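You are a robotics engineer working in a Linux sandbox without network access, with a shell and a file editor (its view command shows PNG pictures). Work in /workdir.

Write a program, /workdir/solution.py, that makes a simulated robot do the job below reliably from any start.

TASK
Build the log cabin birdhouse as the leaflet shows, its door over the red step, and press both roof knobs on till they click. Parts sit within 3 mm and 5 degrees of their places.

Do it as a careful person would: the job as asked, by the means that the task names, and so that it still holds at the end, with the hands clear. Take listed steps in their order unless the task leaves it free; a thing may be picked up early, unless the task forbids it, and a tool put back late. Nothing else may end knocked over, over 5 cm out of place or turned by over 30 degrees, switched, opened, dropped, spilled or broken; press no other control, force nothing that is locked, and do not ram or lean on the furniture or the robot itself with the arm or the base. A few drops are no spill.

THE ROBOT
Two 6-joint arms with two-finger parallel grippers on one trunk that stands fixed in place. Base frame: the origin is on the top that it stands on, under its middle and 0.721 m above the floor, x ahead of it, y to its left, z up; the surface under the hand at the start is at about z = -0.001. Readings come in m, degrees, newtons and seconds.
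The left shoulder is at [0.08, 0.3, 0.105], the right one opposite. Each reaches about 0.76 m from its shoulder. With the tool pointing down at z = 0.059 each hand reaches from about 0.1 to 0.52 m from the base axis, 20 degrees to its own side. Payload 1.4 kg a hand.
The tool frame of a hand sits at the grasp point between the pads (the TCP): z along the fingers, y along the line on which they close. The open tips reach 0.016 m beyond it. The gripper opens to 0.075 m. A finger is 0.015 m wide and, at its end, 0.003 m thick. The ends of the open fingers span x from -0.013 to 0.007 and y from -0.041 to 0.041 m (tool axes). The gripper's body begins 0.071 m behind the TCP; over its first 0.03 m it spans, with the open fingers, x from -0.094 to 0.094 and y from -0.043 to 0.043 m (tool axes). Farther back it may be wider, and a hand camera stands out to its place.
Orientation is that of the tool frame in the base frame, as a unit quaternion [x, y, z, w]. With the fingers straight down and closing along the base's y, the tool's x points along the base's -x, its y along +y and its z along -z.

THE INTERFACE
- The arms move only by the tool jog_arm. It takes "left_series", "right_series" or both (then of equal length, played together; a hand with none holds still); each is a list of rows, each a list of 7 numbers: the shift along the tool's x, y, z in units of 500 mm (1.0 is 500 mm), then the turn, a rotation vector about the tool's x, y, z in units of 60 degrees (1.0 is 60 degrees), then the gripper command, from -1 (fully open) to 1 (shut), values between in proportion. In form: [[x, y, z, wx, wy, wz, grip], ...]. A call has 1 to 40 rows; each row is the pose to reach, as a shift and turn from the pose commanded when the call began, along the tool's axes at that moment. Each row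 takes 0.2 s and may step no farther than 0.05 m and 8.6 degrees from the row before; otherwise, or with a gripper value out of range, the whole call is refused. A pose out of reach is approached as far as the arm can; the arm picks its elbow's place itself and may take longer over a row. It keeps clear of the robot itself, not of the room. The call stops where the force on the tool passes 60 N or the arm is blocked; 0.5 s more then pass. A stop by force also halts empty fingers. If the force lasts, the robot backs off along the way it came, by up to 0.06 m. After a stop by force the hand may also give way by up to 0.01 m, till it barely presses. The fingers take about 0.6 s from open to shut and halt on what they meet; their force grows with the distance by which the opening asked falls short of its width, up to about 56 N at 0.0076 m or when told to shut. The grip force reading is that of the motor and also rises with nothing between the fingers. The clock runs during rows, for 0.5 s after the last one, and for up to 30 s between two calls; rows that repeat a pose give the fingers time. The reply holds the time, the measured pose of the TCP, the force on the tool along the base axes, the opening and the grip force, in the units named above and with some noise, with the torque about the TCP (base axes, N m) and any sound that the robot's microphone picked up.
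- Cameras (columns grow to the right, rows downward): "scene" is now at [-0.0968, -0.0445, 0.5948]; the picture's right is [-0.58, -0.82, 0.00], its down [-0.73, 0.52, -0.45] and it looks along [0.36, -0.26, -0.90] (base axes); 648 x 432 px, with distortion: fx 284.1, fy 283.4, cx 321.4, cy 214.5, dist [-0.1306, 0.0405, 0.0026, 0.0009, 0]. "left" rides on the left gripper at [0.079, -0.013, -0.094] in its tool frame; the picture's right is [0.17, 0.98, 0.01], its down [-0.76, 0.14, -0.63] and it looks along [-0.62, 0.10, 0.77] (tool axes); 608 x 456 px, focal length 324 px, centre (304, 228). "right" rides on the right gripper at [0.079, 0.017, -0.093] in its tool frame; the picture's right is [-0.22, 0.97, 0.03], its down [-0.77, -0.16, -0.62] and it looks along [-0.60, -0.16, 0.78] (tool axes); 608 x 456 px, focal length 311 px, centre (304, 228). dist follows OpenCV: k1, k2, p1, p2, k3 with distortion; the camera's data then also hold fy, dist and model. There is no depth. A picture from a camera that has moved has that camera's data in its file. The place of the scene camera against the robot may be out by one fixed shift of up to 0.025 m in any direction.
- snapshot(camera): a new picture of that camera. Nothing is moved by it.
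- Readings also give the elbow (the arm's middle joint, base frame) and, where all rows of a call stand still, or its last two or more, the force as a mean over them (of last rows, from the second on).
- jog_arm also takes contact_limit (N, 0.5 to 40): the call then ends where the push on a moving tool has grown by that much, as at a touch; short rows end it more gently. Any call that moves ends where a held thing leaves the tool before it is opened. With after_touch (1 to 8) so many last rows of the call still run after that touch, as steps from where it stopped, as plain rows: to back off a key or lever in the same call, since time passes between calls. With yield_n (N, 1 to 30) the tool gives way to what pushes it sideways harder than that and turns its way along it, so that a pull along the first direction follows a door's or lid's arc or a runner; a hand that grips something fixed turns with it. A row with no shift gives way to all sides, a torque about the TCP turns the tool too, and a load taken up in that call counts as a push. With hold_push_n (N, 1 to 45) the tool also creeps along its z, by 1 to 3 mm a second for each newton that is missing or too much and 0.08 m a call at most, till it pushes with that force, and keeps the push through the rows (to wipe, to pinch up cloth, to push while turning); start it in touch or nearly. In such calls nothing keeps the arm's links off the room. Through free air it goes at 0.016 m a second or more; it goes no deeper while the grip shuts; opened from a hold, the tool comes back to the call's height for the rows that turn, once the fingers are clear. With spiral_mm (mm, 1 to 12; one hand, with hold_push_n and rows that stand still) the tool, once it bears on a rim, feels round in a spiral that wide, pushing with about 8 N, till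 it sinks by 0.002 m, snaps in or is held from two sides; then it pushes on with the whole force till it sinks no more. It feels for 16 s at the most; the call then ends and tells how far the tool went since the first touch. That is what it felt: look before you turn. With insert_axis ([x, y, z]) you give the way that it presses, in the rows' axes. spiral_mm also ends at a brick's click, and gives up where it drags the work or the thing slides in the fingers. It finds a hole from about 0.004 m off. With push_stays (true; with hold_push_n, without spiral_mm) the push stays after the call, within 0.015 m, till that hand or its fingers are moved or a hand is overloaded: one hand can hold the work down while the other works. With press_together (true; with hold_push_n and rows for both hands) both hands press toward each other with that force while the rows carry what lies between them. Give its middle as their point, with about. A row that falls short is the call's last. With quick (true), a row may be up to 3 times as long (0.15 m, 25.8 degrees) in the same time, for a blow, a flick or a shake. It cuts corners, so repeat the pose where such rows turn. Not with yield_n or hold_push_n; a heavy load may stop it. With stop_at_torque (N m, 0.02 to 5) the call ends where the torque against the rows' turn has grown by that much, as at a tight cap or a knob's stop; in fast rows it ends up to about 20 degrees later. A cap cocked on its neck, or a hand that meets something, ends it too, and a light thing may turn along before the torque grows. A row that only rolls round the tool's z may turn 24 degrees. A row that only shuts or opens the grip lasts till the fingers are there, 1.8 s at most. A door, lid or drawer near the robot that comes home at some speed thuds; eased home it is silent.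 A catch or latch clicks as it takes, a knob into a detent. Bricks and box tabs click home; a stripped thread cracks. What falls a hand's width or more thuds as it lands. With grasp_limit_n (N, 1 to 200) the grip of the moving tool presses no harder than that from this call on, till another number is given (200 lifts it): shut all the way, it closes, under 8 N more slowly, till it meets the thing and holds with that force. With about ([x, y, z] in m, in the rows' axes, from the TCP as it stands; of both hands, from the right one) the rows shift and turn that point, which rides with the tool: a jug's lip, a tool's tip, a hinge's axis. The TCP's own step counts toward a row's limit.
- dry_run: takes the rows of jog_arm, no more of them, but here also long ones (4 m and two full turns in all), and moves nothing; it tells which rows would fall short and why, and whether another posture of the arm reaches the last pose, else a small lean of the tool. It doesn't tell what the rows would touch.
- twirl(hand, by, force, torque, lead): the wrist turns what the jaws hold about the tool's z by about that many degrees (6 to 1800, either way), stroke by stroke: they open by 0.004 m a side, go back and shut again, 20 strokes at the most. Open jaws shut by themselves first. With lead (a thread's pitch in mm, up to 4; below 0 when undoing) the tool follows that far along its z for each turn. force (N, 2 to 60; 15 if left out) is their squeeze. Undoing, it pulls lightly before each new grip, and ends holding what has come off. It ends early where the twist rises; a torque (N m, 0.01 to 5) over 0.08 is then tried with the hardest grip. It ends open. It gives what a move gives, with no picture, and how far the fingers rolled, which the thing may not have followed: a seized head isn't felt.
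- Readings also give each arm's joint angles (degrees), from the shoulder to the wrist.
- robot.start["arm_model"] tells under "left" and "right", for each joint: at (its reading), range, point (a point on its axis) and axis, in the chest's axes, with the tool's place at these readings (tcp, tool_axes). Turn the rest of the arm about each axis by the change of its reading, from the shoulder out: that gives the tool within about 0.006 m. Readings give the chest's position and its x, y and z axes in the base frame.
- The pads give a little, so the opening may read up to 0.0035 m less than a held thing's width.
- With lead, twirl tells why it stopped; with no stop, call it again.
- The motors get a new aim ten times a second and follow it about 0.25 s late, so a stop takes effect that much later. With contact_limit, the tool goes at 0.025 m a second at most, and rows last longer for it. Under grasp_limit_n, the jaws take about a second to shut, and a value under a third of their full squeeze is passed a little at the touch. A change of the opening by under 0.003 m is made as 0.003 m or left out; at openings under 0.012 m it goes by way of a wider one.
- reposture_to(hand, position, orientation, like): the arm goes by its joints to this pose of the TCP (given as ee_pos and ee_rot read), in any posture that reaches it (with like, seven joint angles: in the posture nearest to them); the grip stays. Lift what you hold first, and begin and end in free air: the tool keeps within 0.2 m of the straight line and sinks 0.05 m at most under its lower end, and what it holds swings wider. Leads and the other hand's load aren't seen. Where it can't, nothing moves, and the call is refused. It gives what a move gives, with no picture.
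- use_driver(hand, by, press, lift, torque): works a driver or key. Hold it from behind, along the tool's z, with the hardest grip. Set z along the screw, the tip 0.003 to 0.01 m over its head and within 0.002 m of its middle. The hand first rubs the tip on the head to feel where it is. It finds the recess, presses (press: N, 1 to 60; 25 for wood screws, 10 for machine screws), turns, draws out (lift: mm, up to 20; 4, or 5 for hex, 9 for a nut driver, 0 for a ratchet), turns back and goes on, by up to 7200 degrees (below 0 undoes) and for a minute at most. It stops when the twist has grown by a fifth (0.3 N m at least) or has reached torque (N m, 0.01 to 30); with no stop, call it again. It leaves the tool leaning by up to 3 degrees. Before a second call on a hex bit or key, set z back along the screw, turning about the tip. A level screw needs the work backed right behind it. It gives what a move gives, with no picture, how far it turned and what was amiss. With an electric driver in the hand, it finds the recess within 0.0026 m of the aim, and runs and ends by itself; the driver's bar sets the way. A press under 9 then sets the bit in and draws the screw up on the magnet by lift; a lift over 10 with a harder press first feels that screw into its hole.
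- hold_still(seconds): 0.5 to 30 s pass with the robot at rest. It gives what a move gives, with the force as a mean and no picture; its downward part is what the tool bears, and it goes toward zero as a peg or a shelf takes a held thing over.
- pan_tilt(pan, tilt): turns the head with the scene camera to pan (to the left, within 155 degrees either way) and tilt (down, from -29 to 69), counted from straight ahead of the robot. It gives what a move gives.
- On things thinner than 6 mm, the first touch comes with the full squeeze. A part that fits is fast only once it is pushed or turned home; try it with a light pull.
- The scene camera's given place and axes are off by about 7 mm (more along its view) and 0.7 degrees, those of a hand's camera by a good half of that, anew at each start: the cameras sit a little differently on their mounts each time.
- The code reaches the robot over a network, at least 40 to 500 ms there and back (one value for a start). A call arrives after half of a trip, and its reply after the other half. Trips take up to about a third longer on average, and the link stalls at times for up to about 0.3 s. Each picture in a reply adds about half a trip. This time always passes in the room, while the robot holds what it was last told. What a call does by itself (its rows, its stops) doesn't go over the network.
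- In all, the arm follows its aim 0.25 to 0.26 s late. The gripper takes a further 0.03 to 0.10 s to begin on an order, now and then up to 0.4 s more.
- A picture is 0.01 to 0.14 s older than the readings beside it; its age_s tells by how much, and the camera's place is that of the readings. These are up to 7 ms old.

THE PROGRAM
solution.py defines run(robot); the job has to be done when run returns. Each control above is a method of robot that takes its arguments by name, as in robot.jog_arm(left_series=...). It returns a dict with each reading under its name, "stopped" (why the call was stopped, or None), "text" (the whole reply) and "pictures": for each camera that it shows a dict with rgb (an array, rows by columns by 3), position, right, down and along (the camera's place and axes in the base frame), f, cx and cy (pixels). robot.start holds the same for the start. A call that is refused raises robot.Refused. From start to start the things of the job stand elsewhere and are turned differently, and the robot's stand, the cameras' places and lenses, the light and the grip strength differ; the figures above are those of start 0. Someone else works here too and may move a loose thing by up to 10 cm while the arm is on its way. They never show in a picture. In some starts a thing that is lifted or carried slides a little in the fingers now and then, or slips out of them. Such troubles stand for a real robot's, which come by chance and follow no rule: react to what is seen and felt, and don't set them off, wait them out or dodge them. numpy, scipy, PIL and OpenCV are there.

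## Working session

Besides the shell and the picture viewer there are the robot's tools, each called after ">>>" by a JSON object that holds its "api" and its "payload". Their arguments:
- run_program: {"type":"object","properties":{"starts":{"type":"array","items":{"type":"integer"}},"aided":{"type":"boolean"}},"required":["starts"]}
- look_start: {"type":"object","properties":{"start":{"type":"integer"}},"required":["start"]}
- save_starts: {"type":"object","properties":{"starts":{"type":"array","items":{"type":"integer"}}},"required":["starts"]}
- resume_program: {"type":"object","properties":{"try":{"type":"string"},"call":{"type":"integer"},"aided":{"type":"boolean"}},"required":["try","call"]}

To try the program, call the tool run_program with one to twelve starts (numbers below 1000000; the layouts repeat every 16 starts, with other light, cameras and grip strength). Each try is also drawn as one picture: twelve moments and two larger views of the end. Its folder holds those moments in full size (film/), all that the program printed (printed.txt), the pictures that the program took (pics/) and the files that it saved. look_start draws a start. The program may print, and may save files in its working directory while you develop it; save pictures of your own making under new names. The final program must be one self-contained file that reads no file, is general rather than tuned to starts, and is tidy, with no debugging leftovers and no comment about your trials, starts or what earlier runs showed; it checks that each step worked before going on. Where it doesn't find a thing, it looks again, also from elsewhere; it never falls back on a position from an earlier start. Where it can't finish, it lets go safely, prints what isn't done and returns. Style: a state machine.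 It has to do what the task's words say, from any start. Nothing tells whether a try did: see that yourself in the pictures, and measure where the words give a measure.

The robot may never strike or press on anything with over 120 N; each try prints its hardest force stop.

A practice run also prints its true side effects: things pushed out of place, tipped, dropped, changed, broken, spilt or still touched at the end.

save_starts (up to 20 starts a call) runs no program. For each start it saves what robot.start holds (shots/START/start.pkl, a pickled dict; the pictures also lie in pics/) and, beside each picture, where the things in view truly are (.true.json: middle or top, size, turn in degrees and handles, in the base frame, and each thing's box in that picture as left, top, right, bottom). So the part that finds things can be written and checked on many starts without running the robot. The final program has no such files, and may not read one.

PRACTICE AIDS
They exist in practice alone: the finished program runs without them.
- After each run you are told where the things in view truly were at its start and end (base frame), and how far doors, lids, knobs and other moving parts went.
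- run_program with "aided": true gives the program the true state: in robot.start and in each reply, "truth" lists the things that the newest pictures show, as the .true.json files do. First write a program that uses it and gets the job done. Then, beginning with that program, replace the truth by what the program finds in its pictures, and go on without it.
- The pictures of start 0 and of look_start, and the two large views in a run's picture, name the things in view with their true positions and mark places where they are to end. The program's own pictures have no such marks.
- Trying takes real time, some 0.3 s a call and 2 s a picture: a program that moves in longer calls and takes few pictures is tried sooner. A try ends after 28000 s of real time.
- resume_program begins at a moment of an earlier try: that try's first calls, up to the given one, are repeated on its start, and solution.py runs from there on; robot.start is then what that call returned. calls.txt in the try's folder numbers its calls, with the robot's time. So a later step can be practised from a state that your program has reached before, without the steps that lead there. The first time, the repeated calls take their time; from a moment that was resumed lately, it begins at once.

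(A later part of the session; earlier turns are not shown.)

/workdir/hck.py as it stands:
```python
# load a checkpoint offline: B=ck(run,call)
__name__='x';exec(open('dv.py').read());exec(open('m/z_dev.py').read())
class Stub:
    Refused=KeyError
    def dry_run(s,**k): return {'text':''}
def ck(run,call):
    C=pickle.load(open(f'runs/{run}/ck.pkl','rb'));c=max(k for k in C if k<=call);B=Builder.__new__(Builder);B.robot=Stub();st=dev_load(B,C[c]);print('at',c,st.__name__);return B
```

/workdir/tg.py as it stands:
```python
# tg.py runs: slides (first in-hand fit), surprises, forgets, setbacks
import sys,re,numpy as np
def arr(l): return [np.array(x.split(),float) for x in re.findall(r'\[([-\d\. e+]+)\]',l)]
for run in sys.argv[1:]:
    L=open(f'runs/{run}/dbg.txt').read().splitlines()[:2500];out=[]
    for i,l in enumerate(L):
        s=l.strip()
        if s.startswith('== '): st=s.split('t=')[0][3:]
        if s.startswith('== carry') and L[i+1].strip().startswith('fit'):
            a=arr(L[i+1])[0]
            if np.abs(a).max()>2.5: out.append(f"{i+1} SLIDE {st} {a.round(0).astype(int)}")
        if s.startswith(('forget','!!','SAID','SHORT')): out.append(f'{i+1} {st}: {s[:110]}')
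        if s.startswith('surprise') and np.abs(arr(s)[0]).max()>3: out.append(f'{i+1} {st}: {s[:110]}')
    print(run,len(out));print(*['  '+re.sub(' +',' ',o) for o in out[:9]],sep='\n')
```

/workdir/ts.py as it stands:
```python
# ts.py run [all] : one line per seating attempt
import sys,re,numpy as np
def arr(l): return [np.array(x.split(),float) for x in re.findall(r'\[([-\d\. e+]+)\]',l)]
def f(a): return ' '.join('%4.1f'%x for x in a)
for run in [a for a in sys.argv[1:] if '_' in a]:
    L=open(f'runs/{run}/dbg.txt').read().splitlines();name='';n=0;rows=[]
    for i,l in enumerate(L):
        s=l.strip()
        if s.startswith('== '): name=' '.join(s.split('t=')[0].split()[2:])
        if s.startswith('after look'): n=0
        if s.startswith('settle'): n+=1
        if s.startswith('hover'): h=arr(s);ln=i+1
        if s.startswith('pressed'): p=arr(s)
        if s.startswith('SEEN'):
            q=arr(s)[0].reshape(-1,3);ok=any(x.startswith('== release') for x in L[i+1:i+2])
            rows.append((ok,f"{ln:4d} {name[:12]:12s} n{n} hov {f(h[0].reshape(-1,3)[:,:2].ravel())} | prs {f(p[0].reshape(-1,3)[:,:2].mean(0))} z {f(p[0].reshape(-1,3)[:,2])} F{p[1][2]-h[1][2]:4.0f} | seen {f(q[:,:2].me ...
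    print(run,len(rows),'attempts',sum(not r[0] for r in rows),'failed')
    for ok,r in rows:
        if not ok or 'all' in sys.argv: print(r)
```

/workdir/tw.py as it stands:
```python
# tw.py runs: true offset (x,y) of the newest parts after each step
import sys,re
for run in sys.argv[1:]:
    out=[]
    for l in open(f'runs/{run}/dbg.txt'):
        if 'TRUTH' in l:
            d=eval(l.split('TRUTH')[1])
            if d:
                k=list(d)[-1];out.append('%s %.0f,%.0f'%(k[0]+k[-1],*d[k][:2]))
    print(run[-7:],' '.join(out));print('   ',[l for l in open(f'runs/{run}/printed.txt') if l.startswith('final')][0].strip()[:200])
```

>>> {"api": "run_program", "payload": {"starts": [49,50,52,54,55,56,57,58,59,61,62,63], "aided": true}}

```text
start 49: the program ran to its end; ended at 910 s after 574 calls; force stops 0; side effects: none; picture: runs/016_start49/film.png
truly, at the start (base frame, m): birdhouse floor middle [0.19, -0.484, 0.004], turned 130.0 degrees; long log middle [-0.084, -0.809, 0.006], turned -44.0 degrees; long log middle [-0.061, -0.776, 0.006], turned -46.0 degrees; short log middle [0.327, -0.346, 0.006], turned -35.0 degrees; short log middle [0.361, -0.309, 0.006], turned -47.0 degrees; long log middle [-0.037, -0.736, 0.006], turned -39.0 degrees; long log middle [-0.014, -0.678, 0.006], turned -32.0 degrees; short log middle [0.385, -0.244, 0.006], turned -48.0 degrees; short log middle [0.425, -0.225, 0.006], turned -43.0 degrees; long log middle [0.027, -0.659, 0.006], turned 146.0 degrees; long log middle [0.054, -0.613, 0.006], turned -32.0 degrees; short log middle [0.448, -0.19, 0.006], turned -48.0 degrees; short log middle [0.484, -0.141, 0.006], turned -38.0 degrees; door gable middle [0.262, -0.192, 0.045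], turned -148.0 degrees; plain gable middle [0.215, -0.157, 0.045], turned -134.0 degrees; birdhouse roof middle [-0.201, -0.598, 0.035], turned 157.0 degrees
truly, at the end (base frame, m): birdhouse floor middle [0.19, -0.484, 0.004], turned 130.0 degrees; long log middle [0.143, -0.523, 0.036], turned 130.0 degrees; short log middle [0.14, -0.45, 0.026], turned -140.0 degrees; long log middle [0.142, -0.524, 0.056], turned -50.0 degrees; long log middle [0.143, -0.524, 0.017], turned 130.0 degrees; door gable middle [0.211, -0.466, 0.114], turned 130.0 degrees; plain gable middle [0.142, -0.524, 0.114], turned 130.0 degrees; birdhouse roof middle [0.178, -0.495, 0.111], turned 130.0 degrees; roof knob middle [0.386, -0.107, 0.006], turned 97.0 degrees; roof knob middle [0.31, -0.095, 0.006], turned -65.0 degrees; gable tray middle [0.347, -0.188, -0.003], turned 49.0 degrees; roof tray middle [-0.091, -0.662, -0.003], turned 53.0 degrees
release: the roof isn't seated
choose: no roof can be reached
choose: no roof can be reached
choose: no roof can be reached
choose: no roof can be reached
choose: no roof can be reached
choose: no roof can be reached
choose: no roof can be reached
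choose: no roof can be reached
choose: no roof can be reached
choose: no roof can be reached
Not done: roof, knob 1, knob 2, pressing the knobs home
final 14 worst plain gable [0.2, 1.5, -0.5] 
placed 14 pictures 105 real 1224 cpu 121 sim 907.2

start 50: the program ran to its end; ended at 1070 s after 762 calls; force stops 0; side effects: none; picture: runs/016_start50/film.png
truly, at the start (base frame, m): birdhouse floor middle [0.359, -0.253, 0.01], turned 97.0 degrees; long log middle [0.328, -0.7, 0.013], turned -173.0 degrees; long log middle [0.312, -0.652, 0.013], turned -2.0 degrees; short log middle [0.396, -0.081, 0.013], turned -14.0 degrees; short log middle [0.397, -0.04, 0.013], turned -9.0 degrees; long log middle [0.315, -0.605, 0.013], turned 5.0 degrees; long log middle [0.33, -0.554, 0.013], turned -1.0 degrees; short log middle [0.41, 0.005, 0.013], turned -14.0 degrees; short log middle [0.393, 0.054, 0.013], turned -8.0 degrees; long log middle [0.312, -0.508, 0.013], turned 176.0 degrees; long log middle [0.323, -0.452, 0.013], turned -10.0 degrees; short log middle [0.414, 0.105, 0.013], turned 5.0 degrees; short log middle [0.425, 0.143, 0.013], turned 1.0 degrees; door gable middle [0.267, -0.013, 0.051], turned -93.0 degrees; plain gable middle [0.204, -0.003, 0.051], turned -86.0 degrees; birdhouse roof middle [0.057, -0.623, 0.039], turned 172.0 degrees
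truly, at the end (base frame, m): birdhouse floor middle [0.359, -0.253, 0.01], turned 97.0 degrees; long log middle [0.3, -0.259, 0.062], turned 97.0 degrees; long log middle [0.299, -0.259, 0.043], turned 97.0 degrees; short log middle [0.337, -0.197, 0.033], turned 7.0 degrees; short log middle [0.35, -0.312, 0.033], turned 7.0 degrees; short log middle [0.351, -0.311, 0.053], turned 7.0 degrees; short log middle [0.337, -0.196, 0.053], turned 7.0 degrees; long log middle [0.299, -0.26, 0.023], turned -84.0 degrees; short log middle [0.351, -0.311, 0.072], turned 7.0 degrees; short log middle [0.338, -0.196, 0.072], turned -173.0 degrees; plain gable middle [0.3, -0.259, 0.12], turned -84.0 degrees; birdhouse roof middle [0.344, -0.254, 0.118], turned -84.0 degrees; roof knob middle [0.3, -0.259, 0.167], turned -117.0 degrees; roof knob middle [0.39, -0.249, 0.167], turned 139.0 degrees; roof tray middle [0.238, -0.576, 0.003], turned 89.0 degrees; birdhouse leaflet middle [-0.15, -0.28, 0.13], turned 70.0 degrees
The birdhouse is built and both knobs have clicked.
final 17 worst short log 6 [1.1, -2.1, -0.5] 
placed 17 pictures 129 real 1554 cpu 141 sim 1068.0

start 52: the program ran to its end; ended at 1125 s after 770 calls; force stops 0; side effects: none; picture: runs/016_start52/film.png
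truly, at the start (base frame, m): birdhouse floor middle [0.25, -0.458, 0.009], turned -29.0 degrees; long log middle [0.059, -0.859, 0.012], turned -28.0 degrees; long log middle [0.096, -0.808, 0.012], turned -29.0 degrees; short log middle [0.382, -0.352, 0.012], turned -37.0 degrees; short log middle [0.419, -0.318, 0.012], turned -31.0 degrees; long log middle [0.12, -0.765, 0.012], turned -28.0 degrees; long log middle [0.126, -0.717, 0.012], turned -19.0 degrees; short log middle [0.429, -0.26, 0.012], turned -46.0 degrees; short log middle [0.471, -0.224, 0.012], turned -30.0 degrees; long log middle [0.146, -0.664, 0.012], turned -23.0 degrees; long log middle [0.192, -0.628, 0.012], turned -26.0 degrees; short log middle [0.509, -0.195, 0.012], turned -27.0 degrees; short log middle [0.524, -0.14, 0.012], turned -34.0 degrees; door gable middle [0.324, -0.208, 0.05], turned -140.0 degrees; plain gable middle [0.262, -0.174, 0.05], turned 48.0 degrees; birdhouse roof middle [-0.114, -0.617, 0.038], turned -19.0 degrees
truly, at the end (base frame, m): birdhouse floor middle [0.25, -0.458, 0.009], turned -29.0 degrees; short log middle [0.207, -0.416, 0.032], turned -119.0 degrees; short log middle [0.309, -0.472, 0.032], turned -119.0 degrees; long log middle [0.279, -0.405, 0.042], turned -29.0 degrees; short log middle [0.309, -0.472, 0.052], turned -118.0 degrees; long log middle [0.28, -0.404, 0.022], turned -29.0 degrees; short log middle [0.31, -0.473, 0.071], turned -119.0 degrees; birdhouse roof middle [0.259, -0.443, 0.117], turned -29.0 degrees; roof knob middle [0.237, -0.484, 0.166], turned -36.0 degrees; roof knob middle [0.28, -0.405, 0.166], turned 111.0 degrees; roof tray middle [0.052, -0.699, 0.002], turned 61.0 degrees; gable tray middle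 [0.389, -0.205, 0.002], turned 54.0 degrees
seat: the short log doesn't go in
seat: the short log doesn't go in
The birdhouse is built and both knobs have clicked.
final 16 worst long log 5 [2.1, 0.4, -0.5] 
placed 17 pictures 134 real 1598 cpu 142 sim 1122.6

start 54: the program ran to its end; ended at 942 s after 701 calls; force stops 0; side effects: none; picture: runs/016_start54/film.png
truly, at the start (base frame, m): birdhouse floor middle [0.272, -0.216, 0.011], turned 105.0 degrees; long log middle [0.384, -0.647, 0.014], turned -8.0 degrees; long log middle [0.395, -0.595, 0.014], turned -2.0 degrees; short log middle [0.358, -0.046, 0.014], turned 6.0 degrees; short log middle [0.355, 0.006, 0.014], turned 179.0 degrees; long log middle [0.384, -0.555, 0.014], turned -3.0 degrees; long log middle [0.396, -0.519, 0.014], turned -5.0 degrees; short log middle [0.372, 0.062, 0.014], turned 12.0 degrees; short log middle [0.355, 0.12, 0.014], turned 2.0 degrees; long log middle [0.405, -0.471, 0.014], turned 1.0 degrees; long log middle [0.378, -0.427, 0.014], turned 3.0 degrees; short log middle [0.354, 0.158, 0.014], turned 5.0 degrees; short log middle [0.334, 0.196, 0.014], turned 0.0 degrees; door gable middle [0.176, 0.009, 0.052], turned -92.0 degrees; plain gable middle [0.25, 0.026, 0.052], turned -86.0 degrees; birdhouse roof middle [0.151, -0.547, 0.04], turned 12.0 degrees
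truly, at the end (base frame, m): birdhouse floor middle [0.273, -0.216, 0.011], turned 105.0 degrees; long log middle [0.214, -0.232, 0.063], turned 104.0 degrees; short log middle [0.272, -0.277, 0.034], turned 15.0 degrees; short log middle [0.243, -0.164, 0.034], turned -166.0 degrees; long log middle [0.214, -0.232, 0.044], turned 105.0 degrees; short log middle [0.272, -0.277, 0.054], turned 14.0 degrees; short log middle [0.243, -0.165, 0.054], turned 14.0 degrees; long log middle [0.214, -0.232, 0.024], turned 105.0 degrees; long log middle [0.301, -0.209, 0.024], turned 105.0 degrees; short log middle [0.243, -0.164, 0.073], turned 15.0 degrees; short log middle [0.272, -0.277, 0.073], turned 15.0 degrees; plain gable middle [0.214, -0.231, 0.121], turned -76.0 degrees; birdhouse roof middle [0.257, -0.221, 0.119], turned 104.0 degrees; roof knob middle [0.214, -0.231, 0.168], turned -2.0 degrees; roof knob middle [0.301, -0.209, 0.168], turned -76.0 degrees; roof tray middle [0.305, -0.531, 0.004], turned 88.0 degrees
The birdhouse is built and both knobs have clicked.
final 17 worst long log 5 [-1.5, 0.4, -0.5] 
placed 17 pictures 121 real 1296 cpu 108 sim 939.8

start 55: the program ran to its end; ended at 835 s after 670 calls; force stops 0; side effects: none; picture: runs/016_start55/film.png
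truly, at the start (base frame, m): birdhouse floor middle [0.268, -0.261, 0.007], turned 174.0 degrees; long log middle [0.314, -0.706, 0.01], turned -179.0 degrees; long log middle [0.313, -0.657, 0.01], turned 2.0 degrees; short log middle [0.408, -0.088, 0.01], turned -3.0 degrees; short log middle [0.41, -0.039, 0.01], turned -2.0 degrees; long log middle [0.311, -0.608, 0.01], turned 3.0 degrees; long log middle [0.295, -0.55, 0.01], turned 14.0 degrees; short log middle [0.423, 0.016, 0.01], turned 18.0 degrees; short log middle [0.403, 0.062, 0.01], turned -176.0 degrees; long log middle [0.3, -0.496, 0.01], turned 2.0 degrees; long log middle [0.307, -0.462, 0.01], turned 3.0 degrees; short log middle [0.412, 0.104, 0.01], turned -2.0 degrees; short log middle [0.423, 0.153, 0.01], turned 1.0 degrees; door gable middle [0.27, 0.004, 0.048], turned -85.0 degrees; plain gable middle [0.209, -0.008, 0.048], turned -92.0 degrees; birdhouse roof middle [0.063, -0.559, 0.036], turned 159.0 degrees
truly, at the end (base frame, m): birdhouse floor middle [0.268, -0.261, 0.007], turned 174.0 degrees; long log middle [0.261, -0.322, 0.039], turned -6.0 degrees; short log middle [0.324, -0.283, 0.03], turned 84.0 degrees; short log middle [0.208, -0.271, 0.03], turned 84.0 degrees; long log middle [0.271, -0.232, 0.039], turned -6.0 degrees; short log middle [0.324, -0.283, 0.049], turned 84.0 degrees; short log middle [0.208, -0.27, 0.049], turned -96.0 degrees; long log middle [0.261, -0.322, 0.02], turned -6.0 degrees; long log middle [0.271, -0.232, 0.02], turned -6.0 degrees; short log middle [0.323, -0.283, 0.069], turned 84.0 degrees; short log middle [0.208, -0.271, 0.069], turned 84.0 degrees; birdhouse roof middle [0.266, -0.276, 0.115], turned -6.0 degrees; roof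 knob middle [0.27, -0.232, 0.164], turned -115.0 degrees; roof knob middle [0.261, -0.322, 0.164], turned 161.0 degrees; roof tray middle [0.219, -0.587, 0.0], turned 92.0 degrees; birdhouse leaflet middle [-0.165, -0.312, 0.126], turned 85.0 degrees
The birdhouse is built and both knobs have clicked.
final 17 worst short log 4 [0.7, -0.8, -0.5] 
placed 17 pictures 120 real 1218 cpu 117 sim 833.3

start 56: the program ran to its end; ended at 1113 s after 747 calls; force stops 0; side effects: none; picture: runs/016_start56/film.png
truly, at the start (base frame, m): birdhouse floor middle [0.259, -0.23, 0.007], turned 97.0 degrees; long log middle [0.423, -0.656, 0.009], turned -156.0 degrees; long log middle [0.404, -0.616, 0.009], turned 24.0 degrees; short log middle [0.332, -0.032, 0.009], turned 0.0 degrees; short log middle [0.3, 0.004, 0.009], turned 180.0 degrees; long log middle [0.39, -0.57, 0.009], turned 14.0 degrees; long log middle [0.38, -0.527, 0.009], turned 12.0 degrees; short log middle [0.323, 0.059, 0.009], turned 1.0 degrees; short log middle [0.313, 0.098, 0.009], turned 7.0 degrees; long log middle [0.369, -0.469, 0.009], turned -166.0 degrees; long log middle [0.347, -0.426, 0.009], turned 6.0 degrees; short log middle [0.291, 0.147, 0.009], turned 5.0 degrees; short log middle [0.284, 0.185, 0.009], turned 4.0 degrees; door gable middle [0.123, -0.003, 0.048], turned -82.0 degrees; plain gable middle [0.2, -0.004, 0.048], turned -79.0 degrees; birdhouse roof middle [0.118, -0.613, 0.036], turned 151.0 degrees
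truly, at the end (base frame, m): birdhouse floor middle [0.259, -0.23, 0.007], turned 97.0 degrees; long log middle [0.199, -0.237, 0.059], turned 97.0 degrees; short log middle [0.251, -0.289, 0.029], turned 7.0 degrees; short log middle [0.25, -0.289, 0.049], turned -173.0 degrees; long log middle [0.198, -0.237, 0.039], turned 97.0 degrees; short log middle [0.236, -0.174, 0.029], turned 7.0 degrees; short log middle [0.235, -0.174, 0.049], turned 7.0 degrees; long log middle [0.199, -0.237, 0.02], turned -83.0 degrees; long log middle [0.288, -0.226, 0.02], turned 97.0 degrees; short log middle [0.25, -0.289, 0.069], turned -173.0 degrees; short log middle [0.236, -0.173, 0.069], turned -173.0 degrees; plain gable middle [0.198, -0.237, 0.117], turned -83.0 degrees; birdhouse roof middle [0.243, -0.231, 0.115], turned -83.0 degrees; roof knob middle [0.288, -0.225, 0.164], turned -12.0 degrees; roof knob middle [0.199, -0.236, 0.164], turned 175.0 degrees; roof tray middle [0.301, -0.565, 0.0], turned 106.0 degrees
The birdhouse is built and both knobs have clicked.
final 17 worst knob 2 [1.4, -0.7, -0.5] 
placed 17 pictures 131 real 1521 cpu 151 sim 1110.6

start 57: the program ran to its end; ended at 746 s after 606 calls; force stops 0; side effects: none; picture: runs/016_start57/film.png
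truly, at the start (base frame, m): birdhouse floor middle [0.282, -0.273, 0.011], turned -91.0 degrees; long log middle [0.278, -0.715, 0.014], turned 2.0 degrees; long log middle [0.288, -0.653, 0.014], turned -14.0 degrees; short log middle [0.378, -0.117, 0.014], turned -3.0 degrees; short log middle [0.37, -0.074, 0.014], turned 3.0 degrees; long log middle [0.295, -0.614, 0.014], turned -10.0 degrees; long log middle [0.301, -0.575, 0.014], turned -5.0 degrees; short log middle [0.39, -0.028, 0.014], turned -3.0 degrees; short log middle [0.367, 0.03, 0.014], turned -14.0 degrees; long log middle [0.304, -0.526, 0.014], turned -4.0 degrees; long log middle [0.286, -0.466, 0.014], turned -6.0 degrees; short log middle [0.377, 0.073, 0.014], turned -11.0 degrees; short log middle [0.379, 0.132, 0.014], turned -10.0 degrees; door gable middle [0.181, -0.028, 0.052], turned -87.0 degrees; plain gable middle [0.259, -0.048, 0.052], turned 99.0 degrees; birdhouse roof middle [0.072, -0.59, 0.04], turned -20.0 degrees
truly, at the end (base frame, m): birdhouse floor middle [0.282, -0.273, 0.011], turned -91.0 degrees; long log middle [0.253, -0.273, 0.063], turned 88.0 degrees; short log middle [0.3, -0.216, 0.034], turned -2.0 degrees; short log middle [0.296, -0.332, 0.034], turned -2.0 degrees; long log middle [0.253, -0.273, 0.044], turned 88.0 degrees; short log middle [0.3, -0.216, 0.053], turned -2.0 degrees; short log middle [0.296, -0.333, 0.053], turned -2.0 degrees; long log middle [0.252, -0.273, 0.024], turned 88.0 degrees; short log middle [0.3, -0.217, 0.073], turned 179.0 degrees; short log middle [0.296, -0.333, 0.073], turned 179.0 degrees; door gable middle [0.253, -0.274, 0.121], turned -92.0 degrees; birdhouse roof middle [0.297, -0.274, 0.119], turned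 89.0 degrees; roof knob middle [0.342, -0.276, 0.168], turned -101.0 degrees; roof knob middle [0.253, -0.274, 0.168], turned -159.0 degrees; roof tray middle [0.207, -0.593, 0.004], turned 86.0 degrees; birdhouse leaflet middle [-0.194, -0.331, 0.13], turned 81.0 degrees
The birdhouse is built and both knobs have clicked.
final 16 worst plain gable [2.0, -1.0, -0.5] 
placed 17 pictures 109 real 1145 cpu 102 sim 744.6

start 58: the program ran to its end; ended at 1904 s after 1464 calls; force stops 0; side effects: none; picture: runs/016_start58/film.png
truly, at the start (base frame, m): birdhouse floor middle [0.257, -0.248, 0.011], turned -13.0 degrees; long log middle [0.311, -0.688, 0.014], turned -175.0 degrees; long log middle [0.314, -0.63, 0.014], turned 8.0 degrees; short log middle [0.376, -0.071, 0.014], turned -4.0 degrees; short log middle [0.374, -0.024, 0.014], turned 6.0 degrees; long log middle [0.319, -0.589, 0.014], turned 5.0 degrees; long log middle [0.299, -0.541, 0.014], turned -5.0 degrees; short log middle [0.38, 0.025, 0.014], turned -169.0 degrees; short log middle [0.378, 0.083, 0.014], turned -2.0 degrees; long log middle [0.296, -0.501, 0.014], turned -3.0 degrees; long log middle [0.314, -0.452, 0.014], turned -172.0 degrees; short log middle [0.367, 0.123, 0.014], turned 2.0 degrees; short log middle [0.355, 0.177, 0.014], turned 1.0 degrees; door gable middle [0.158, 0.021, 0.052], turned 90.0 degrees; plain gable middle [0.227, 0.018, 0.052], turned 78.0 degrees; birdhouse roof middle [0.094, -0.571, 0.041], turned -169.0 degrees
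truly, at the end (base frame, m): birdhouse floor middle [0.257, -0.249, 0.011], turned -13.0 degrees; long log middle [0.271, -0.189, 0.064], turned 167.0 degrees; long log middle [0.25, -0.277, 0.064], turned -13.0 degrees; short log middle [0.204, -0.22, 0.054], turned 77.0 degrees; short log middle [0.317, -0.245, 0.034], turned 77.0 degrees; long log middle [0.271, -0.189, 0.044], turned -12.0 degrees; long log middle [0.251, -0.277, 0.044], turned -12.0 degrees; short log middle [0.204, -0.22, 0.034], turned -103.0 degrees; short log middle [0.317, -0.246, 0.054], turned 77.0 degrees; long log middle [0.25, -0.277, 0.024], turned -12.0 degrees; long log middle [0.27, -0.189, 0.024], turned 167.0 degrees; short log middle [0.204, -0.22, 0.074], turned -103.0 degrees; short log middle [0.316, -0.246, 0.074], turned -103.0 degrees; door gable middle [0.25, -0.277, 0.122], turned -13.0 degrees; plain gable middle [0.192, 0.017, 0.014], turned 65.0 degrees; birdhouse roof middle [0.094, -0.571, 0.041], turned -169.0 degrees
carry: stopped in row 6 (right hand): the held thing left the tool; the commanded pose is now the measured one
search: a gable can't be found
search: a gable can't be found
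search: a gable can't be found
search: a gable can't be found
search: a gable can't be found
search: a gable can't be found
search: a gable can't be found
search: a gable can't be found
search: a gable can't be found
search: a gable can't be found
Not done: plain gable, roof, knob 1, knob 2, pressing the knobs home
final 13 worst short log 2 [-0.4, 1.4, 0.5] 
placed 13 pictures 369 real 2429 cpu 524 sim 1902.1

start 59: the program ran to its end; ended at 1118 s after 743 calls; force stops 0; side effects: none; picture: runs/016_start59/film.png
truly, at the start (base frame, m): birdhouse floor middle [0.376, -0.276, 0.011], turned 93.0 degrees; long log middle [0.414, -0.703, 0.014], turned 1.0 degrees; long log middle [0.4, -0.653, 0.014], turned -2.0 degrees; short log middle [0.436, -0.074, 0.014], turned -9.0 degrees; short log middle [0.407, -0.018, 0.014], turned 8.0 degrees; long log middle [0.397, -0.607, 0.014], turned 2.0 degrees; long log middle [0.409, -0.557, 0.014], turned 1.0 degrees; short log middle [0.434, 0.024, 0.014], turned 3.0 degrees; short log middle [0.419, 0.07, 0.014], turned 6.0 degrees; long log middle [0.413, -0.517, 0.014], turned -4.0 degrees; long log middle [0.394, -0.457, 0.014], turned 10.0 degrees; short log middle [0.426, 0.111, 0.014], turned 9.0 degrees; short log middle [0.437, 0.166, 0.014], turned -5.0 degrees; door gable middle [0.243, -0.015, 0.052], turned -98.0 degrees; plain gable middle [0.286, -0.016, 0.052], turned 81.0 degrees; birdhouse roof middle [0.187, -0.612, 0.041], turned 176.0 degrees
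truly, at the end (base frame, m): birdhouse floor middle [0.376, -0.276, 0.011], turned 93.0 degrees; long log middle [0.316, -0.278, 0.064], turned 93.0 degrees; short log middle [0.358, -0.218, 0.034], turned 3.0 degrees; short log middle [0.364, -0.334, 0.034], turned 3.0 degrees; long log middle [0.316, -0.278, 0.044], turned 93.0 degrees; short log middle [0.364, -0.334, 0.054], turned 3.0 degrees; short log middle [0.359, -0.218, 0.054], turned 3.0 degrees; long log middle [0.315, -0.279, 0.024], turned 93.0 degrees; short log middle [0.364, -0.334, 0.074], turned 2.0 degrees; short log middle [0.359, -0.219, 0.074], turned 2.0 degrees; plain gable middle [0.316, -0.278, 0.122], turned 92.0 degrees; birdhouse roof middle [0.36, -0.276, 0.119], turned -88.0 degrees; roof knob middle [0.316, -0.278, 0.169], turned 149.0 degrees; roof knob middle [0.406, -0.275, 0.169], turned 25.0 degrees; roof tray middle [0.318, -0.585, 0.005], turned 92.0 degrees
The birdhouse is built and both knobs have clicked.
final 17 worst short log 4 [0.8, -2.1, 0.5] 
placed 17 pictures 123 real 1568 cpu 128 sim 1116.0

start 61: the program ran to its end; ended at 1067 s after 733 calls; force stops 0; side effects: none; picture: runs/016_start61/film.png
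truly, at the start (base frame, m): birdhouse floor middle [0.398, -0.323, 0.009], turned -12.0 degrees; long log middle [0.271, -0.775, 0.012], turned -13.0 degrees; long log middle [0.275, -0.738, 0.012], turned -13.0 degrees; short log middle [0.483, -0.179, 0.012], turned -2.0 degrees; short log middle [0.482, -0.125, 0.012], turned -8.0 degrees; long log middle [0.303, -0.689, 0.012], turned 158.0 degrees; long log middle [0.314, -0.643, 0.012], turned 160.0 degrees; short log middle [0.47, -0.083, 0.012], turned -9.0 degrees; short log middle [0.5, -0.036, 0.012], turned -4.0 degrees; long log middle [0.324, -0.602, 0.012], turned -25.0 degrees; long log middle [0.332, -0.551, 0.012], turned -33.0 degrees; short log middle [0.502, 0.028, 0.012], turned 159.0 degrees; short log middle [0.522, 0.075, 0.012], turned -11.0 degrees; door gable middle [0.361, -0.069, 0.05], turned -105.0 degrees; plain gable middle [0.286, -0.072, 0.05], turned -98.0 degrees; birdhouse roof middle [0.054, -0.628, 0.039], turned -25.0 degrees
truly, at the end (base frame, m): birdhouse floor middle [0.399, -0.323, 0.009], turned -12.0 degrees; long log middle [0.412, -0.263, 0.062], turned 168.0 degrees; long log middle [0.394, -0.351, 0.062], turned -12.0 degrees; short log middle [0.346, -0.295, 0.032], turned 78.0 degrees; short log middle [0.459, -0.318, 0.032], turned 78.0 degrees; long log middle [0.412, -0.263, 0.042], turned 168.0 degrees; long log middle [0.394, -0.351, 0.042], turned 168.0 degrees; short log middle [0.46, -0.319, 0.052], turned 78.0 degrees; long log middle [0.411, -0.263, 0.022], turned -12.0 degrees; long log middle [0.393, -0.351, 0.022], turned -12.0 degrees; short log middle [0.345, -0.296, 0.072], turned 78.0 degrees; short log middle [0.459, -0.319, 0.072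], turned 78.0 degrees; door gable middle [0.393, -0.352, 0.12], turned 168.0 degrees; birdhouse roof middle [0.402, -0.307, 0.117], turned 168.0 degrees; roof knob middle [0.411, -0.264, 0.167], turned -170.0 degrees; roof knob middle [0.393, -0.352, 0.167], turned 43.0 degrees
press: the fingers slid off
The birdhouse is built and both knobs have clicked.
final 17 worst short log 2 [-0.4, 1.4, 0.5] 
placed 17 pictures 121 real 1559 cpu 142 sim 1064.8

start 62: the program ran to its end; ended at 977 s after 711 calls; force stops 0; side effects: none; picture: runs/016_start62/film.png
truly, at the start (base frame, m): birdhouse floor middle [0.329, -0.191, 0.004], turned 115.0 degrees; long log middle [0.542, -0.583, 0.007], turned 19.0 degrees; long log middle [0.521, -0.537, 0.007], turned 18.0 degrees; short log middle [0.407, 0.005, 0.007], turned 18.0 degrees; short log middle [0.391, 0.036, 0.007], turned 18.0 degrees; long log middle [0.506, -0.491, 0.007], turned -153.0 degrees; long log middle [0.49, -0.444, 0.007], turned 17.0 degrees; short log middle [0.37, 0.094, 0.007], turned 19.0 degrees; short log middle [0.363, 0.131, 0.007], turned 14.0 degrees; long log middle [0.479, -0.407, 0.007], turned 15.0 degrees; long log middle [0.449, -0.359, 0.007], turned 23.0 degrees; short log middle [0.322, 0.175, 0.007], turned 19.0 degrees; short log middle [0.337, 0.216, 0.007], turned 16.0 degrees; door gable middle [0.194, 0.013, 0.045], turned 102.0 degrees; plain gable middle [0.261, 0.038, 0.045], turned -75.0 degrees; birdhouse roof middle [0.324, -0.51, 0.036], turned -67.0 degrees
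truly, at the end (base frame, m): birdhouse floor middle [0.329, -0.191, 0.004], turned 115.0 degrees; long log middle [0.273, -0.218, 0.056], turned -65.0 degrees; short log middle [0.339, -0.25, 0.027], turned 26.0 degrees; short log middle [0.289, -0.146, 0.027], turned 26.0 degrees; long log middle [0.274, -0.218, 0.037], turned 115.0 degrees; short log middle [0.339, -0.251, 0.046], turned 25.0 degrees; short log middle [0.29, -0.146, 0.046], turned 26.0 degrees; long log middle [0.355, -0.178, 0.017], turned -65.0 degrees; long log middle [0.274, -0.217, 0.017], turned -64.0 degrees; short log middle [0.338, -0.25, 0.066], turned 25.0 degrees; short log middle [0.29, -0.145, 0.066], turned 25.0 degrees; plain gable middle [0.273, -0.217, 0.114], turned 115.0 degrees; birdhouse roof middle [0.313, -0.198, 0.112], turned -64.0 degrees; roof knob middle [0.355, -0.178, 0.161], turned 146.0 degrees; roof knob middle [0.273, -0.217, 0.161], turned -104.0 degrees; roof tray middle [0.411, -0.497, -0.003], turned 108.0 degrees
The birdhouse is built and both knobs have clicked.
final 17 worst roof [0.4, 1.5, 0.0] 
placed 17 pictures 123 real 1418 cpu 134 sim 974.9

start 63: the program ran to its end; ended at 1044 s after 714 calls; force stops 0; side effects: none; picture: runs/016_start63/film.png
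truly, at the start (base frame, m): birdhouse floor middle [0.272, -0.334, 0.004], turned 74.0 degrees; long log middle [0.214, -0.766, 0.007], turned -14.0 degrees; long log middle [0.229, -0.723, 0.007], turned 163.0 degrees; short log middle [0.361, -0.154, 0.007], turned -11.0 degrees; short log middle [0.363, -0.116, 0.007], turned -14.0 degrees; long log middle [0.233, -0.665, 0.007], turned -6.0 degrees; long log middle [0.257, -0.616, 0.007], turned 178.0 degrees; short log middle [0.368, -0.077, 0.007], turned -11.0 degrees; short log middle [0.391, -0.017, 0.007], turned -13.0 degrees; long log middle [0.254, -0.573, 0.007], turned -2.0 degrees; long log middle [0.263, -0.511, 0.007], turned -13.0 degrees; short log middle [0.397, 0.026, 0.007], turned -14.0 degrees; short log middle [0.409, 0.074, 0.007], turned 169.0 degrees; door gable middle [0.254, -0.05, 0.045], turned -99.0 degrees; plain gable middle [0.178, -0.048, 0.045], turned -101.0 degrees; birdhouse roof middle [-0.007, -0.512, 0.034], turned -12.0 degrees
truly, at the end (base frame, m): birdhouse floor middle [0.272, -0.334, 0.004], turned 74.0 degrees; long log middle [0.214, -0.317, 0.057], turned 73.0 degrees; long log middle [0.213, -0.317, 0.017], turned -106.0 degrees; short log middle [0.24, -0.385, 0.027], turned -16.0 degrees; short log middle [0.273, -0.274, 0.027], turned -16.0 degrees; long log middle [0.214, -0.316, 0.037], turned -106.0 degrees; short log middle [0.241, -0.385, 0.047], turned -17.0 degrees; short log middle [0.274, -0.273, 0.047], turned -17.0 degrees; short log middle [0.24, -0.384, 0.067], turned -16.0 degrees; short log middle [0.274, -0.273, 0.067], turned -16.0 degrees; plain gable middle [0.214, -0.316, 0.115], turned -107.0 degrees; birdhouse roof middle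 [0.257, -0.328, 0.112], turned 73.0 degrees; roof knob middle [0.3, -0.341, 0.162], turned 97.0 degrees; roof knob middle [0.214, -0.316, 0.162], turned -75.0 degrees; roof tray middle [0.162, -0.62, -0.002], turned 77.0 degrees
release: the gable isn't in its place
carry: the roof can't be set down as it is held
carry: the roof can't be set down as it is held
The birdhouse is built and both knobs have clicked.
final 17 worst short log 4 [1.2, -1.1, 0.5] 
placed 17 pictures 123 real 1461 cpu 120 sim 1042.0
```

```bash
cd /workdir
python tg.py 016_start{49,50,52,54,55,56,57,58,59,61,62,63} | grep -v "heard: snap\|can't be found\|no roof can" | cut -c1-130; python ts.py 016_start{49,50,52,54,55,56,57,58,59,61,62,63} | grep -v " 0 failed"| cut -c1-125
```

```text
016_start49 12
  441 approach short log 4 : forget short log@374,-246
  917 release roof : !! SETBACK the roof isn't seated
016_start50 9
  525 SLIDE carry short log 3 [-2 0 3 -1 0 0]
  679 approach long log 6 : SAID right hand would fall short: row 9, 10, 11, 12, 13 (row 9: joint 6 at its end (1 is at the should
  689 carry long log 6 : SAID right hand would fall short: row 9 (row 9: joint 6 at its end (1 is at the shoulder); short by 0.016
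  823 approach short log 6 : forget short log@405,2
  920 SLIDE carry door gable [ 1 0 -6 0 -3 0]
  974 SLIDE carry plain gable [ 2 0 -4 0 -2 0]
  1013 approach roof : SAID right hand would fall short: row 14 (row 14: joint 6 at its end (1 is at the shoulder); short by 0.022
016_start52 9
  84 survey long log 1 : surprise gable@332,-197 [-3.2 -3.5 -3.7 0.2 0. -0.7]
  279 SLIDE carry short log 2 [4 0 3 0 3 1]
  346 seat short log 2 : !! SETBACK the short log doesn't go in
  421 seat short log 2 : !! SETBACK the short log doesn't go in
  744 carry long log 5 : SAID right hand would fall short: row 14 (row 14: joint 6 at its end (1 is at the shoulder); short by 0.0
  787 approach long log 6 : SAID right hand would fall short: row 12 (row 12: joint 4 at its end (1 is at the shoulder); short by 
  1167 carry knob 2 : SAID right hand would fall short: row 12 (row 12: joint 4 at its end (1 is at the shoulder); short by 0.037 
016_start54 5
  477 SLIDE carry short log 4 [-1 -1 -6 -1 -5 1]
  644 approach short log 5 : forget short log@354,-46
  876 approach roof : SAID right hand would fall short: row 13 (row 13: joint 6 at its end (1 is at the shoulder); short by 0.017 
016_start55 3
  886 carry roof : SAID right hand would fall short: row 14 (row 14: joint 4 at its end (1 is at the shoulder); short by 0.025 m 
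016_start56 7
  603 approach long log 6 : SAID right hand would fall short: row 9, 10, 11, 12 (row 9: joint 4 at its end (1 is at the shoulder);
  614 carry long log 6 : SAID right hand would fall short: row 10 (row 10: joint 6 at its end (1 is at the shoulder); short by 0.0
  709 approach short log 5 : SAID right hand would fall short: row 13, 14, 15, 16 (row 13: joint 4 at its end (1 is at the shoulde
  934 approach roof : SAID right hand would fall short: row 12 (row 12: joint 6 at its end (1 is at the shoulder); short by 0.021 
  1057 SLIDE carry knob 2 [0 0 3 0 1 0]
016_start57 3
  811 approach roof : SAID right hand would fall short: row 15 (row 15: joint 6 at its end (1 is at the shoulder); short by 0.015 
016_start58 15
  345 SLIDE carry long log 4 [ 0 0 3 -1 0 0]
  601 approach short log 5 : SAID right hand would fall short: row 11 (row 11: joint 4 at its end (1 is at the shoulder); short by
  784 carry plain gable : SAID stopped in row 6 (right hand): the held thing left the tool; the commanded pose is now the measured
  785 carry plain gable : !! SETBACK stopped in row 6 (right hand): the held thing left the tool; the commanded pose is now the me
  787 recover plain gable : forget gable@233,-35
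016_start59 7
  98 survey long log 1 : surprise knob@289,166 [-0.8 -5.2 2.6 0.1 0. 1.6]
  102 survey long log 1 : surprise gable@254,-7 [-10.4 -2.3 3.7 -0.6 0.8 0. ]
  109 survey long log 1 : surprise knob@131,122 [ 0.7 -4.9 2.2 0.1 0.1 0.7]
  422 SLIDE carry long log 4 [-2 0 3 -1 0 0]
  952 approach roof : SAID right hand would fall short: row 15 (row 15: joint 6 at its end (1 is at the shoulder); short by 0.013 
016_start61 16
  109 survey long log 1 : surprise short log@484,-41 [-5.8 2.3 4.8 0.2 -0.2 -0.1]
  111 survey long log 1 : surprise short log@487,21 [-5.5 0.3 2.6 -0.3 -0.9 0.2]
  220 approach short log 1 : forget short log@491,-45
  294 SLIDE carry short log 2 [-3 0 2 -1 0 0]
  448 approach short log 3 : forget short log@491,19
  450 approach short log 3 : forget short log@513,66
  456 SLIDE carry short log 3 [-3 0 1 -2 0 0]
  541 SLIDE carry short log 4 [-3 0 1 -3 0 0]
  655 carry long log 6 : SAID right hand would fall short: row 15 (row 15: joint 6 at its end (1 is at the shoulder); short by 0.0
016_start62 4
  107 survey long log 1 : forget short log@362,122
  123 survey long log 1 : surprise gable@257,33 [ 2.8 -5. -0.8 0.4 -0.1 -0. ]
016_start63 9
  435 approach short log 3 : forget short log@392,14
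  486 approach short log 4 : forget short log@404,60
  715 approach short log 6 : SAID right hand would fall short: row 16 (row 16: joint 4 at its end (1 is at the shoulder); short by
  726 carry short log 6 : SAID right hand would fall short: row 14 (row 14: joint 6 at its end (1 is at the shoulder); short by 0.
  860 release plain gable : !! SETBACK the gable isn't in its place
  918 carry roof : !! SETBACK the roof can't be set down as it is held
  921 carry roof : !! SETBACK the roof can't be set down as it is held
016_start49 16 attempts 1 failed
 477 short log 4  n3 hov -0.2  0.2 -0.2 -0.1 | prs  1.1 -0.6 z  0.9  1.6 F   5 | seen  1.9 -0.6 z  1.8  2.6 NO
016_start50 22 attempts 5 failed
 227 long log 2   n3 hov -0.4  0.0 -0.4 -0.1 | prs  0.2 -1.3 z  3.5  3.3 F   6 | seen -0.7 -1.7 z  4.0  3.8 NO
 346 short log 2  n1 hov  0.0 -0.2  0.0 -0.1 | prs -1.2 -0.5 z  4.4  4.3 F   9 | seen -1.7 -0.4 z  4.8  4.9 NO
 419 long log 3   n1 hov -0.3  0.1 -0.3 -0.1 | prs  1.2  0.7 z  1.6  2.3 F   0 | seen -0.4  0.2 z  2.1  3.0 NO
 764 short log 5  n5 hov -0.3 -0.2 -0.3 -0.2 | prs -1.9  0.2 z  4.5  3.4 F   9 | seen -1.4  1.1 z  5.2  4.3 NO
 866 short log 6  n7 hov -0.2 -0.4 -0.2 -0.2 | prs -0.7  0.2 z  4.3  3.9 F   8 | seen -1.4  0.1 z  5.1  4.8 NO
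016_start52 24 attempts 7 failed
 299 short log 2  n6 hov  0.2 -0.6  0.2 -0.3 | prs -0.3 -0.9 z  8.6  8.6 F   9 | seen  0.0 -0.6 z  9.4  9.6 NO
 322 short log 2  n8 hov -0.0 -0.7 -0.0 -1.0 | prs -0.5 -1.2 z  8.3  7.8 F   7 | seen -0.2 -0.8 z  9.1  9.0 NO
 338 short log 2  n1 hov -0.0 -0.2 -0.0 -0.4 | prs -0.3 -0.8 z  7.9  7.9 F   9 | seen -0.4 -0.6 z  9.2  8.3 NO
 369 short log 2  n7 hov  0.5  0.4  0.5  0.3 | prs -0.3  0.4 z  8.1  8.0 F   8 | seen  0.9  0.4 z  8.6  9.2 NO
 393 short log 2  n8 hov -0.2 -0.6 -0.2 -0.5 | prs -1.1 -2.3 z  7.9  7.0 F   8 | seen -1.2 -2.0 z  8.6  7.9 NO
 413 short log 2  n5 hov  0.0  0.6  0.0  0.6 | prs -0.1 -0.1 z  8.2  8.4 F   7 | seen  0.0  0.4 z  8.8  9.3 NO
 530 long log 3   n8 hov  0.3 -0.4  0.3 -0.0 | prs -1.0  0.7 z  4.3  4.2 F   6 | seen -1.3  0.6 z  4.3  4.6 NO
016_start54 19 attempts 2 failed
 126 long log 1   n4 hov  0.1 -0.3  0.1 -0.5 | prs -0.6  2.2 z  4.3  4.4 F   8 | seen -0.5  2.3 z  4.6  4.9 NO
 139 long log 1   n4 hov -0.3 -0.2 -0.3 -0.1 | prs -1.2  2.5 z  4.3  4.1 F   8 | seen -1.0  2.6 z  4.6  4.5 NO
016_start55 19 attempts 2 failed
 153 long log 1   n3 hov  0.2 -0.3  0.2 -0.1 | prs -3.1 -0.6 z  6.3  4.9 F  11 | seen -2.9 -0.6 z  6.0  4.9 NO
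 357 long log 3   n2 hov  0.2 -0.1  0.2  0.0 | prs -2.8 -1.1 z  5.2  4.4 F  10 | seen -3.4 -0.6 z  5.0  4.4 NO
016_start56 20 attempts 3 failed
 158 long log 2   n3 hov  0.1 -0.1  0.1 -0.1 | prs -0.6  2.0 z  4.2  4.5 F  12 | seen  0.4  2.6 z  4.7  5.1 NO
 177 long log 2   n8 hov  0.8 -1.1  0.8 -0.7 | prs  0.5  2.5 z  4.5  4.7 F  11 | seen  0.9  2.5 z  4.6  5.0 NO
 242 short log 1  n5 hov -0.1 -0.1 -0.1 -0.1 | prs -1.4  0.4 z  4.5  4.1 F  10 | seen -1.1 -0.7 z  5.0  4.4 NO
016_start57 18 attempts 1 failed
 468 short log 4  n5 hov -0.3  0.3 -0.3  0.5 | prs  1.4  0.5 z  3.9  3.6 F   9 | seen  2.0  1.0 z  4.6  4.6 NO
016_start59 20 attempts 3 failed
 366 long log 3   n3 hov  0.4 -0.2  0.4  0.4 | prs  1.4  2.0 z  3.7  4.7 F   4 | seen  0.8  1.0 z  3.3  5.3 NO
 443 long log 4   n7 hov -0.3 -0.3 -0.3 -0.2 | prs  0.6  2.2 z  4.7  4.9 F   9 | seen -0.1  1.8 z  4.2  4.2 NO
 515 short log 3  n4 hov -0.4 -0.1 -0.4  0.2 | prs -1.6 -0.8 z  4.3  4.2 F   8 | seen -1.1 -0.8 z  5.0  4.1 NO
016_start61 19 attempts 2 failed
 243 short log 1  n2 hov  0.1 -0.4  0.1 -0.3 | prs -0.1  1.9 z  3.7  3.9 F   7 | seen -0.7  1.9 z  3.8  4.2 NO
 851 door gable   n1 hov -0.0  0.2 -0.0  0.1 | prs -1.4 -0.1 z  4.3  2.6 F   2 | seen -0.7  0.7 z  4.9  3.1 NO
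016_start62 18 attempts 1 failed
 460 long log 4   n8 hov -0.3 -1.2 -0.3 -0.7 | prs -0.3 -2.6 z  4.1  3.8 F   9 | seen -0.7 -2.2 z  4.9  5.0 NO
016_start63 20 attempts 2 failed
 212 short log 1  n3 hov  0.2 -0.2  0.2  0.0 | prs -1.6  0.2 z  2.5  1.7 F   7 | seen -1.4  0.5 z  1.2  4.4 NO
 340 long log 3   n6 hov -0.3 -0.5 -0.3 -0.3 | prs  0.9  2.6 z  3.7  4.4 F   9 | seen  0.6  2.3 z  4.6  5.3 NO
```

```bash
cd /workdir && sed -n '268,300p;421,452p' runs/016_start52/dbg.txt | grep "fit.*short log\|rivals\|==\|plan" | cut -c1-120; sed -n 905,917p runs/016_start49/dbg.txt | grep -v settle| cut -c1-130;  sed -n 850,860p runs/016_start63/dbg.txt | grep -v settle| cut -c1-130
```

```text
== approach short log 2 t=260 call 154
     fit 34 short log@423,-315 n=222 sc=0.56 m=0.19 [ 2.  -1.6 -0.1 -0.3  0.1  0.1] sd [0.9 0.8 0.9 0.6 0.3 0.3]
     fit 34 short log@423,-315 n=192 sc=0.68 m=0.39 [33.8 12.5  0.2 -1.4 -0.8 -0. ] sd [9.  9.  1.3 1.2 1.  5. ]
     rivals [('short log', 68, 39), ('long log', 70, 36)]
     fit 34 short log@433,-257 n=165 sc=0.85 m=0.72 [ 0.6 -0.6  0.5 -0.1 -0.3  0.2] sd [0.9 0.8 0.8 0.6 0.3 0.3]
     fit 34 short log@476,-221 n=195 sc=0.82 m=0.67 [ 0.4  0.2  0.3 -0.3 -0.2  0.2] sd [0.6 0.4 1.1 0.7 0.5 0.3]
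== grasp short log 2 t=267 call 158
== carry short log 2 t=278 call 165
     fit 35 short log@290,-433 n=154 sc=0.65 m=0.40 [ 4.3 -0.4  3.1 -0.1  3.1  0.7] sd [1.9 0.4 2.  1.5 1.8 0.5]
== seat short log 2 t=283 call 168
     fit 36 short log@313,-468 n=153 sc=0.64 m=0.40 [ 0.2  0.2 -0.2  0.9  0.3  0. ] sd [1.5 0.2 1.6 1.  1.5 0.2]
== recover short log 2 t=375 call 242
== put_back short log 2 t=377 call 243
== carry short log 2 t=377 call 243
     fit 49 short log@378,-300 n=153 sc=0.68 m=0.40 [-0.  -0.2  0.7  2.9 -0.6 -0.1] sd [1.9 0.4 2.  1.5 1.8 0.5]
     fit 49 short log@433,-257 n=227 sc=0.82 m=0.71 [ 1.2 -0.  -0.1 -0.1 -0.2  0.1] sd [0.9 0.8 0.9 0.6 0.3 0.3]
     fit 49 short log@476,-221 n=123 sc=0.84 m=0.67 [ 0.2 -0.  -0.1  0.1  0.  -0.1] sd [0.5 0.3 0.8 0.6 0.3 0.2]
== set_down short log 2 t=383 call 247
     fit 50 short log@388,-308 n=221 sc=0.65 m=0.34 [-0.1 -0.2  0.8  0.1  0.1 -1. ] sd [2.6 3.3 1.2 0.6 0.6 1.6]
     fit 50 short log@433,-257 n=189 sc=0.84 m=0.71 [ 0.1  0.1  0.5 -0.1 -0.2  0.1] sd [0.6 0.6 0.6 0.5 0.2 0.2]
     fit 50 short log@475,-221 n=192 sc=0.81 m=0.65 [ 0.1  0.1  0.3 -0.3 -0.1  0. ] sd [0.4 0.3 0.6 0.5 0.3 0.2]
== choose short log 2 t=393 call 253
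   plan right short log@388,-308 0.49 0 [2.  0.  9.3] 0 False
== approach short log 2 t=393 call 253
     fit 51 short log@388,-308 n=222 sc=0.67 m=0.32 [ 0.   0.1  0.2  0.2 -0.  -0.1] sd [0.5 0.5 0.7 0.5 0.3 0.2]
     fit 51 short log@388,-308 n=219 sc=0.82 m=0.76 [16.2  0.1  0.2  0.9  0.2 -0.2] sd [9.  9.  1.2 1.1 1.1 5. ]
     rivals [('short log', 82, 76), ('long log', 74, 44)]
     fit 51 short log@433,-257 n=187 sc=0.82 m=0.55 [-0.4  0.3  0.3 -0.   0.1  0. ] sd [0.5 0.4 0.5 0.5 0.2 0.2]
     fit 51 short log@475,-221 n=221 sc=0.82 m=0.69 [-0.   0.1 -0.  -0.2  0.1 -0.1] sd [0.4 0.3 0.5 0.5 0.2 0.2]
== grasp short log 2 t=397 call 257
== carry short log 2 t=408 call 265
     fit 52 short log@291,-432 n=160 sc=0.82 m=0.69 [-0.5  0.2 -0.7 -0.1  0.4 -0. ] sd [1.9 0.4 2.  1.5 1.8 0.5]
   SEEN [-4.   0.8  0.3 -4.   0.3  0.2]
== release roof t=867 call 552
   plumb [ 2.6 -0.1  0.7  2.4  0.1  0.7]
     fit 103 floor@164,-496 n=834 sc=0.70 m=0.48 [ 0.1 -0.5 -1.   1.1  0.   0.1] sd [1.4 1.4 0.8 0.3 0.3 0.5]
     fit 103 floor@164,-496 n=141 sc=0.77 m=0.63 [ 0.4 -0.6 -0.3  0.  -0.  -0.1] sd [1.  1.  0.7 0.2 0.2 0.4]
     fit 103 gable@200,-465 n=37 sc=0.79 m=0.65 [-0.5 -2.  -0.3  0.  -0.1  0.1] sd [1.1 1.  0.6 0.3 0.3 0.6]
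     fit 103 gable@133,-522 n=0 sc=0.00 m=0.00 [0. 0. 0. 0. 0. 0.] sd [0.9 0.5 0.7 0.3 0.3 0.4]
     fit 103 roof@165,-496 n=327 sc=0.81 m=0.61 [-0.1 -0.  -1.3  0.1 -0.6  0.2] sd [1.6 1.6 2.1 3.  1.5 1. ]
   PLACED [ 3.4  0.4 -1.5  3.4  0.6 -0.6] vs nominal [-0.1 -0.  -1.1  0.1 -0.6  0.2]
!! SETBACK the roof isn't seated
     fit 90 short log@246,-281 n=34 sc=0.82 m=0.57 [-0.7 -0.3 -0.6  0.1 -0.2 -0.2] sd [0.5 0.4 0.6 0.7 0.3 0.3]
   SEEN [-0.   0.1 -0.7 -0.  -0.2 -0.5]
== release plain gable t=767 call 523
   plumb [-0.7  2.   0.7 -0.   1.7  0.7]
     fit 91 floor@228,-335 n=982 sc=0.74 m=0.50 [ 2.8 -1.3 -1.1 -0.  -0.4 -0.1] sd [1.4 1.4 0.8 0.3 0.3 0.5]
     fit 91 floor@228,-335 n=108 sc=0.80 m=0.62 [ 1.7 -1.  -0.5 -0.  -0.1  0.2] sd [1.  1.  0.7 0.2 0.2 0.4]
     fit 91 short log@212,-391 n=109 sc=0.81 m=0.69 [ 0.3  0.  -0.3  0.  -0.2 -0.6] sd [1.1 1.  0.6 0.6 0.2 0.6]
     fit 91 short log@248,-281 n=68 sc=0.85 m=0.75 [ 0.8  0.1 -0.4  0.  -0.1  0. ] sd [0.5 0.4 0.6 0.7 0.2 0.3]
     fit 91 gable@186,-321 n=142 sc=0.81 m=0.31 [-0.5 -0.2 -1.1 -0.1 -0.1 -0.3] sd [1.6 1.5 2.  3.  1.5 1. ]
!! SETBACK the gable isn't in its place
```

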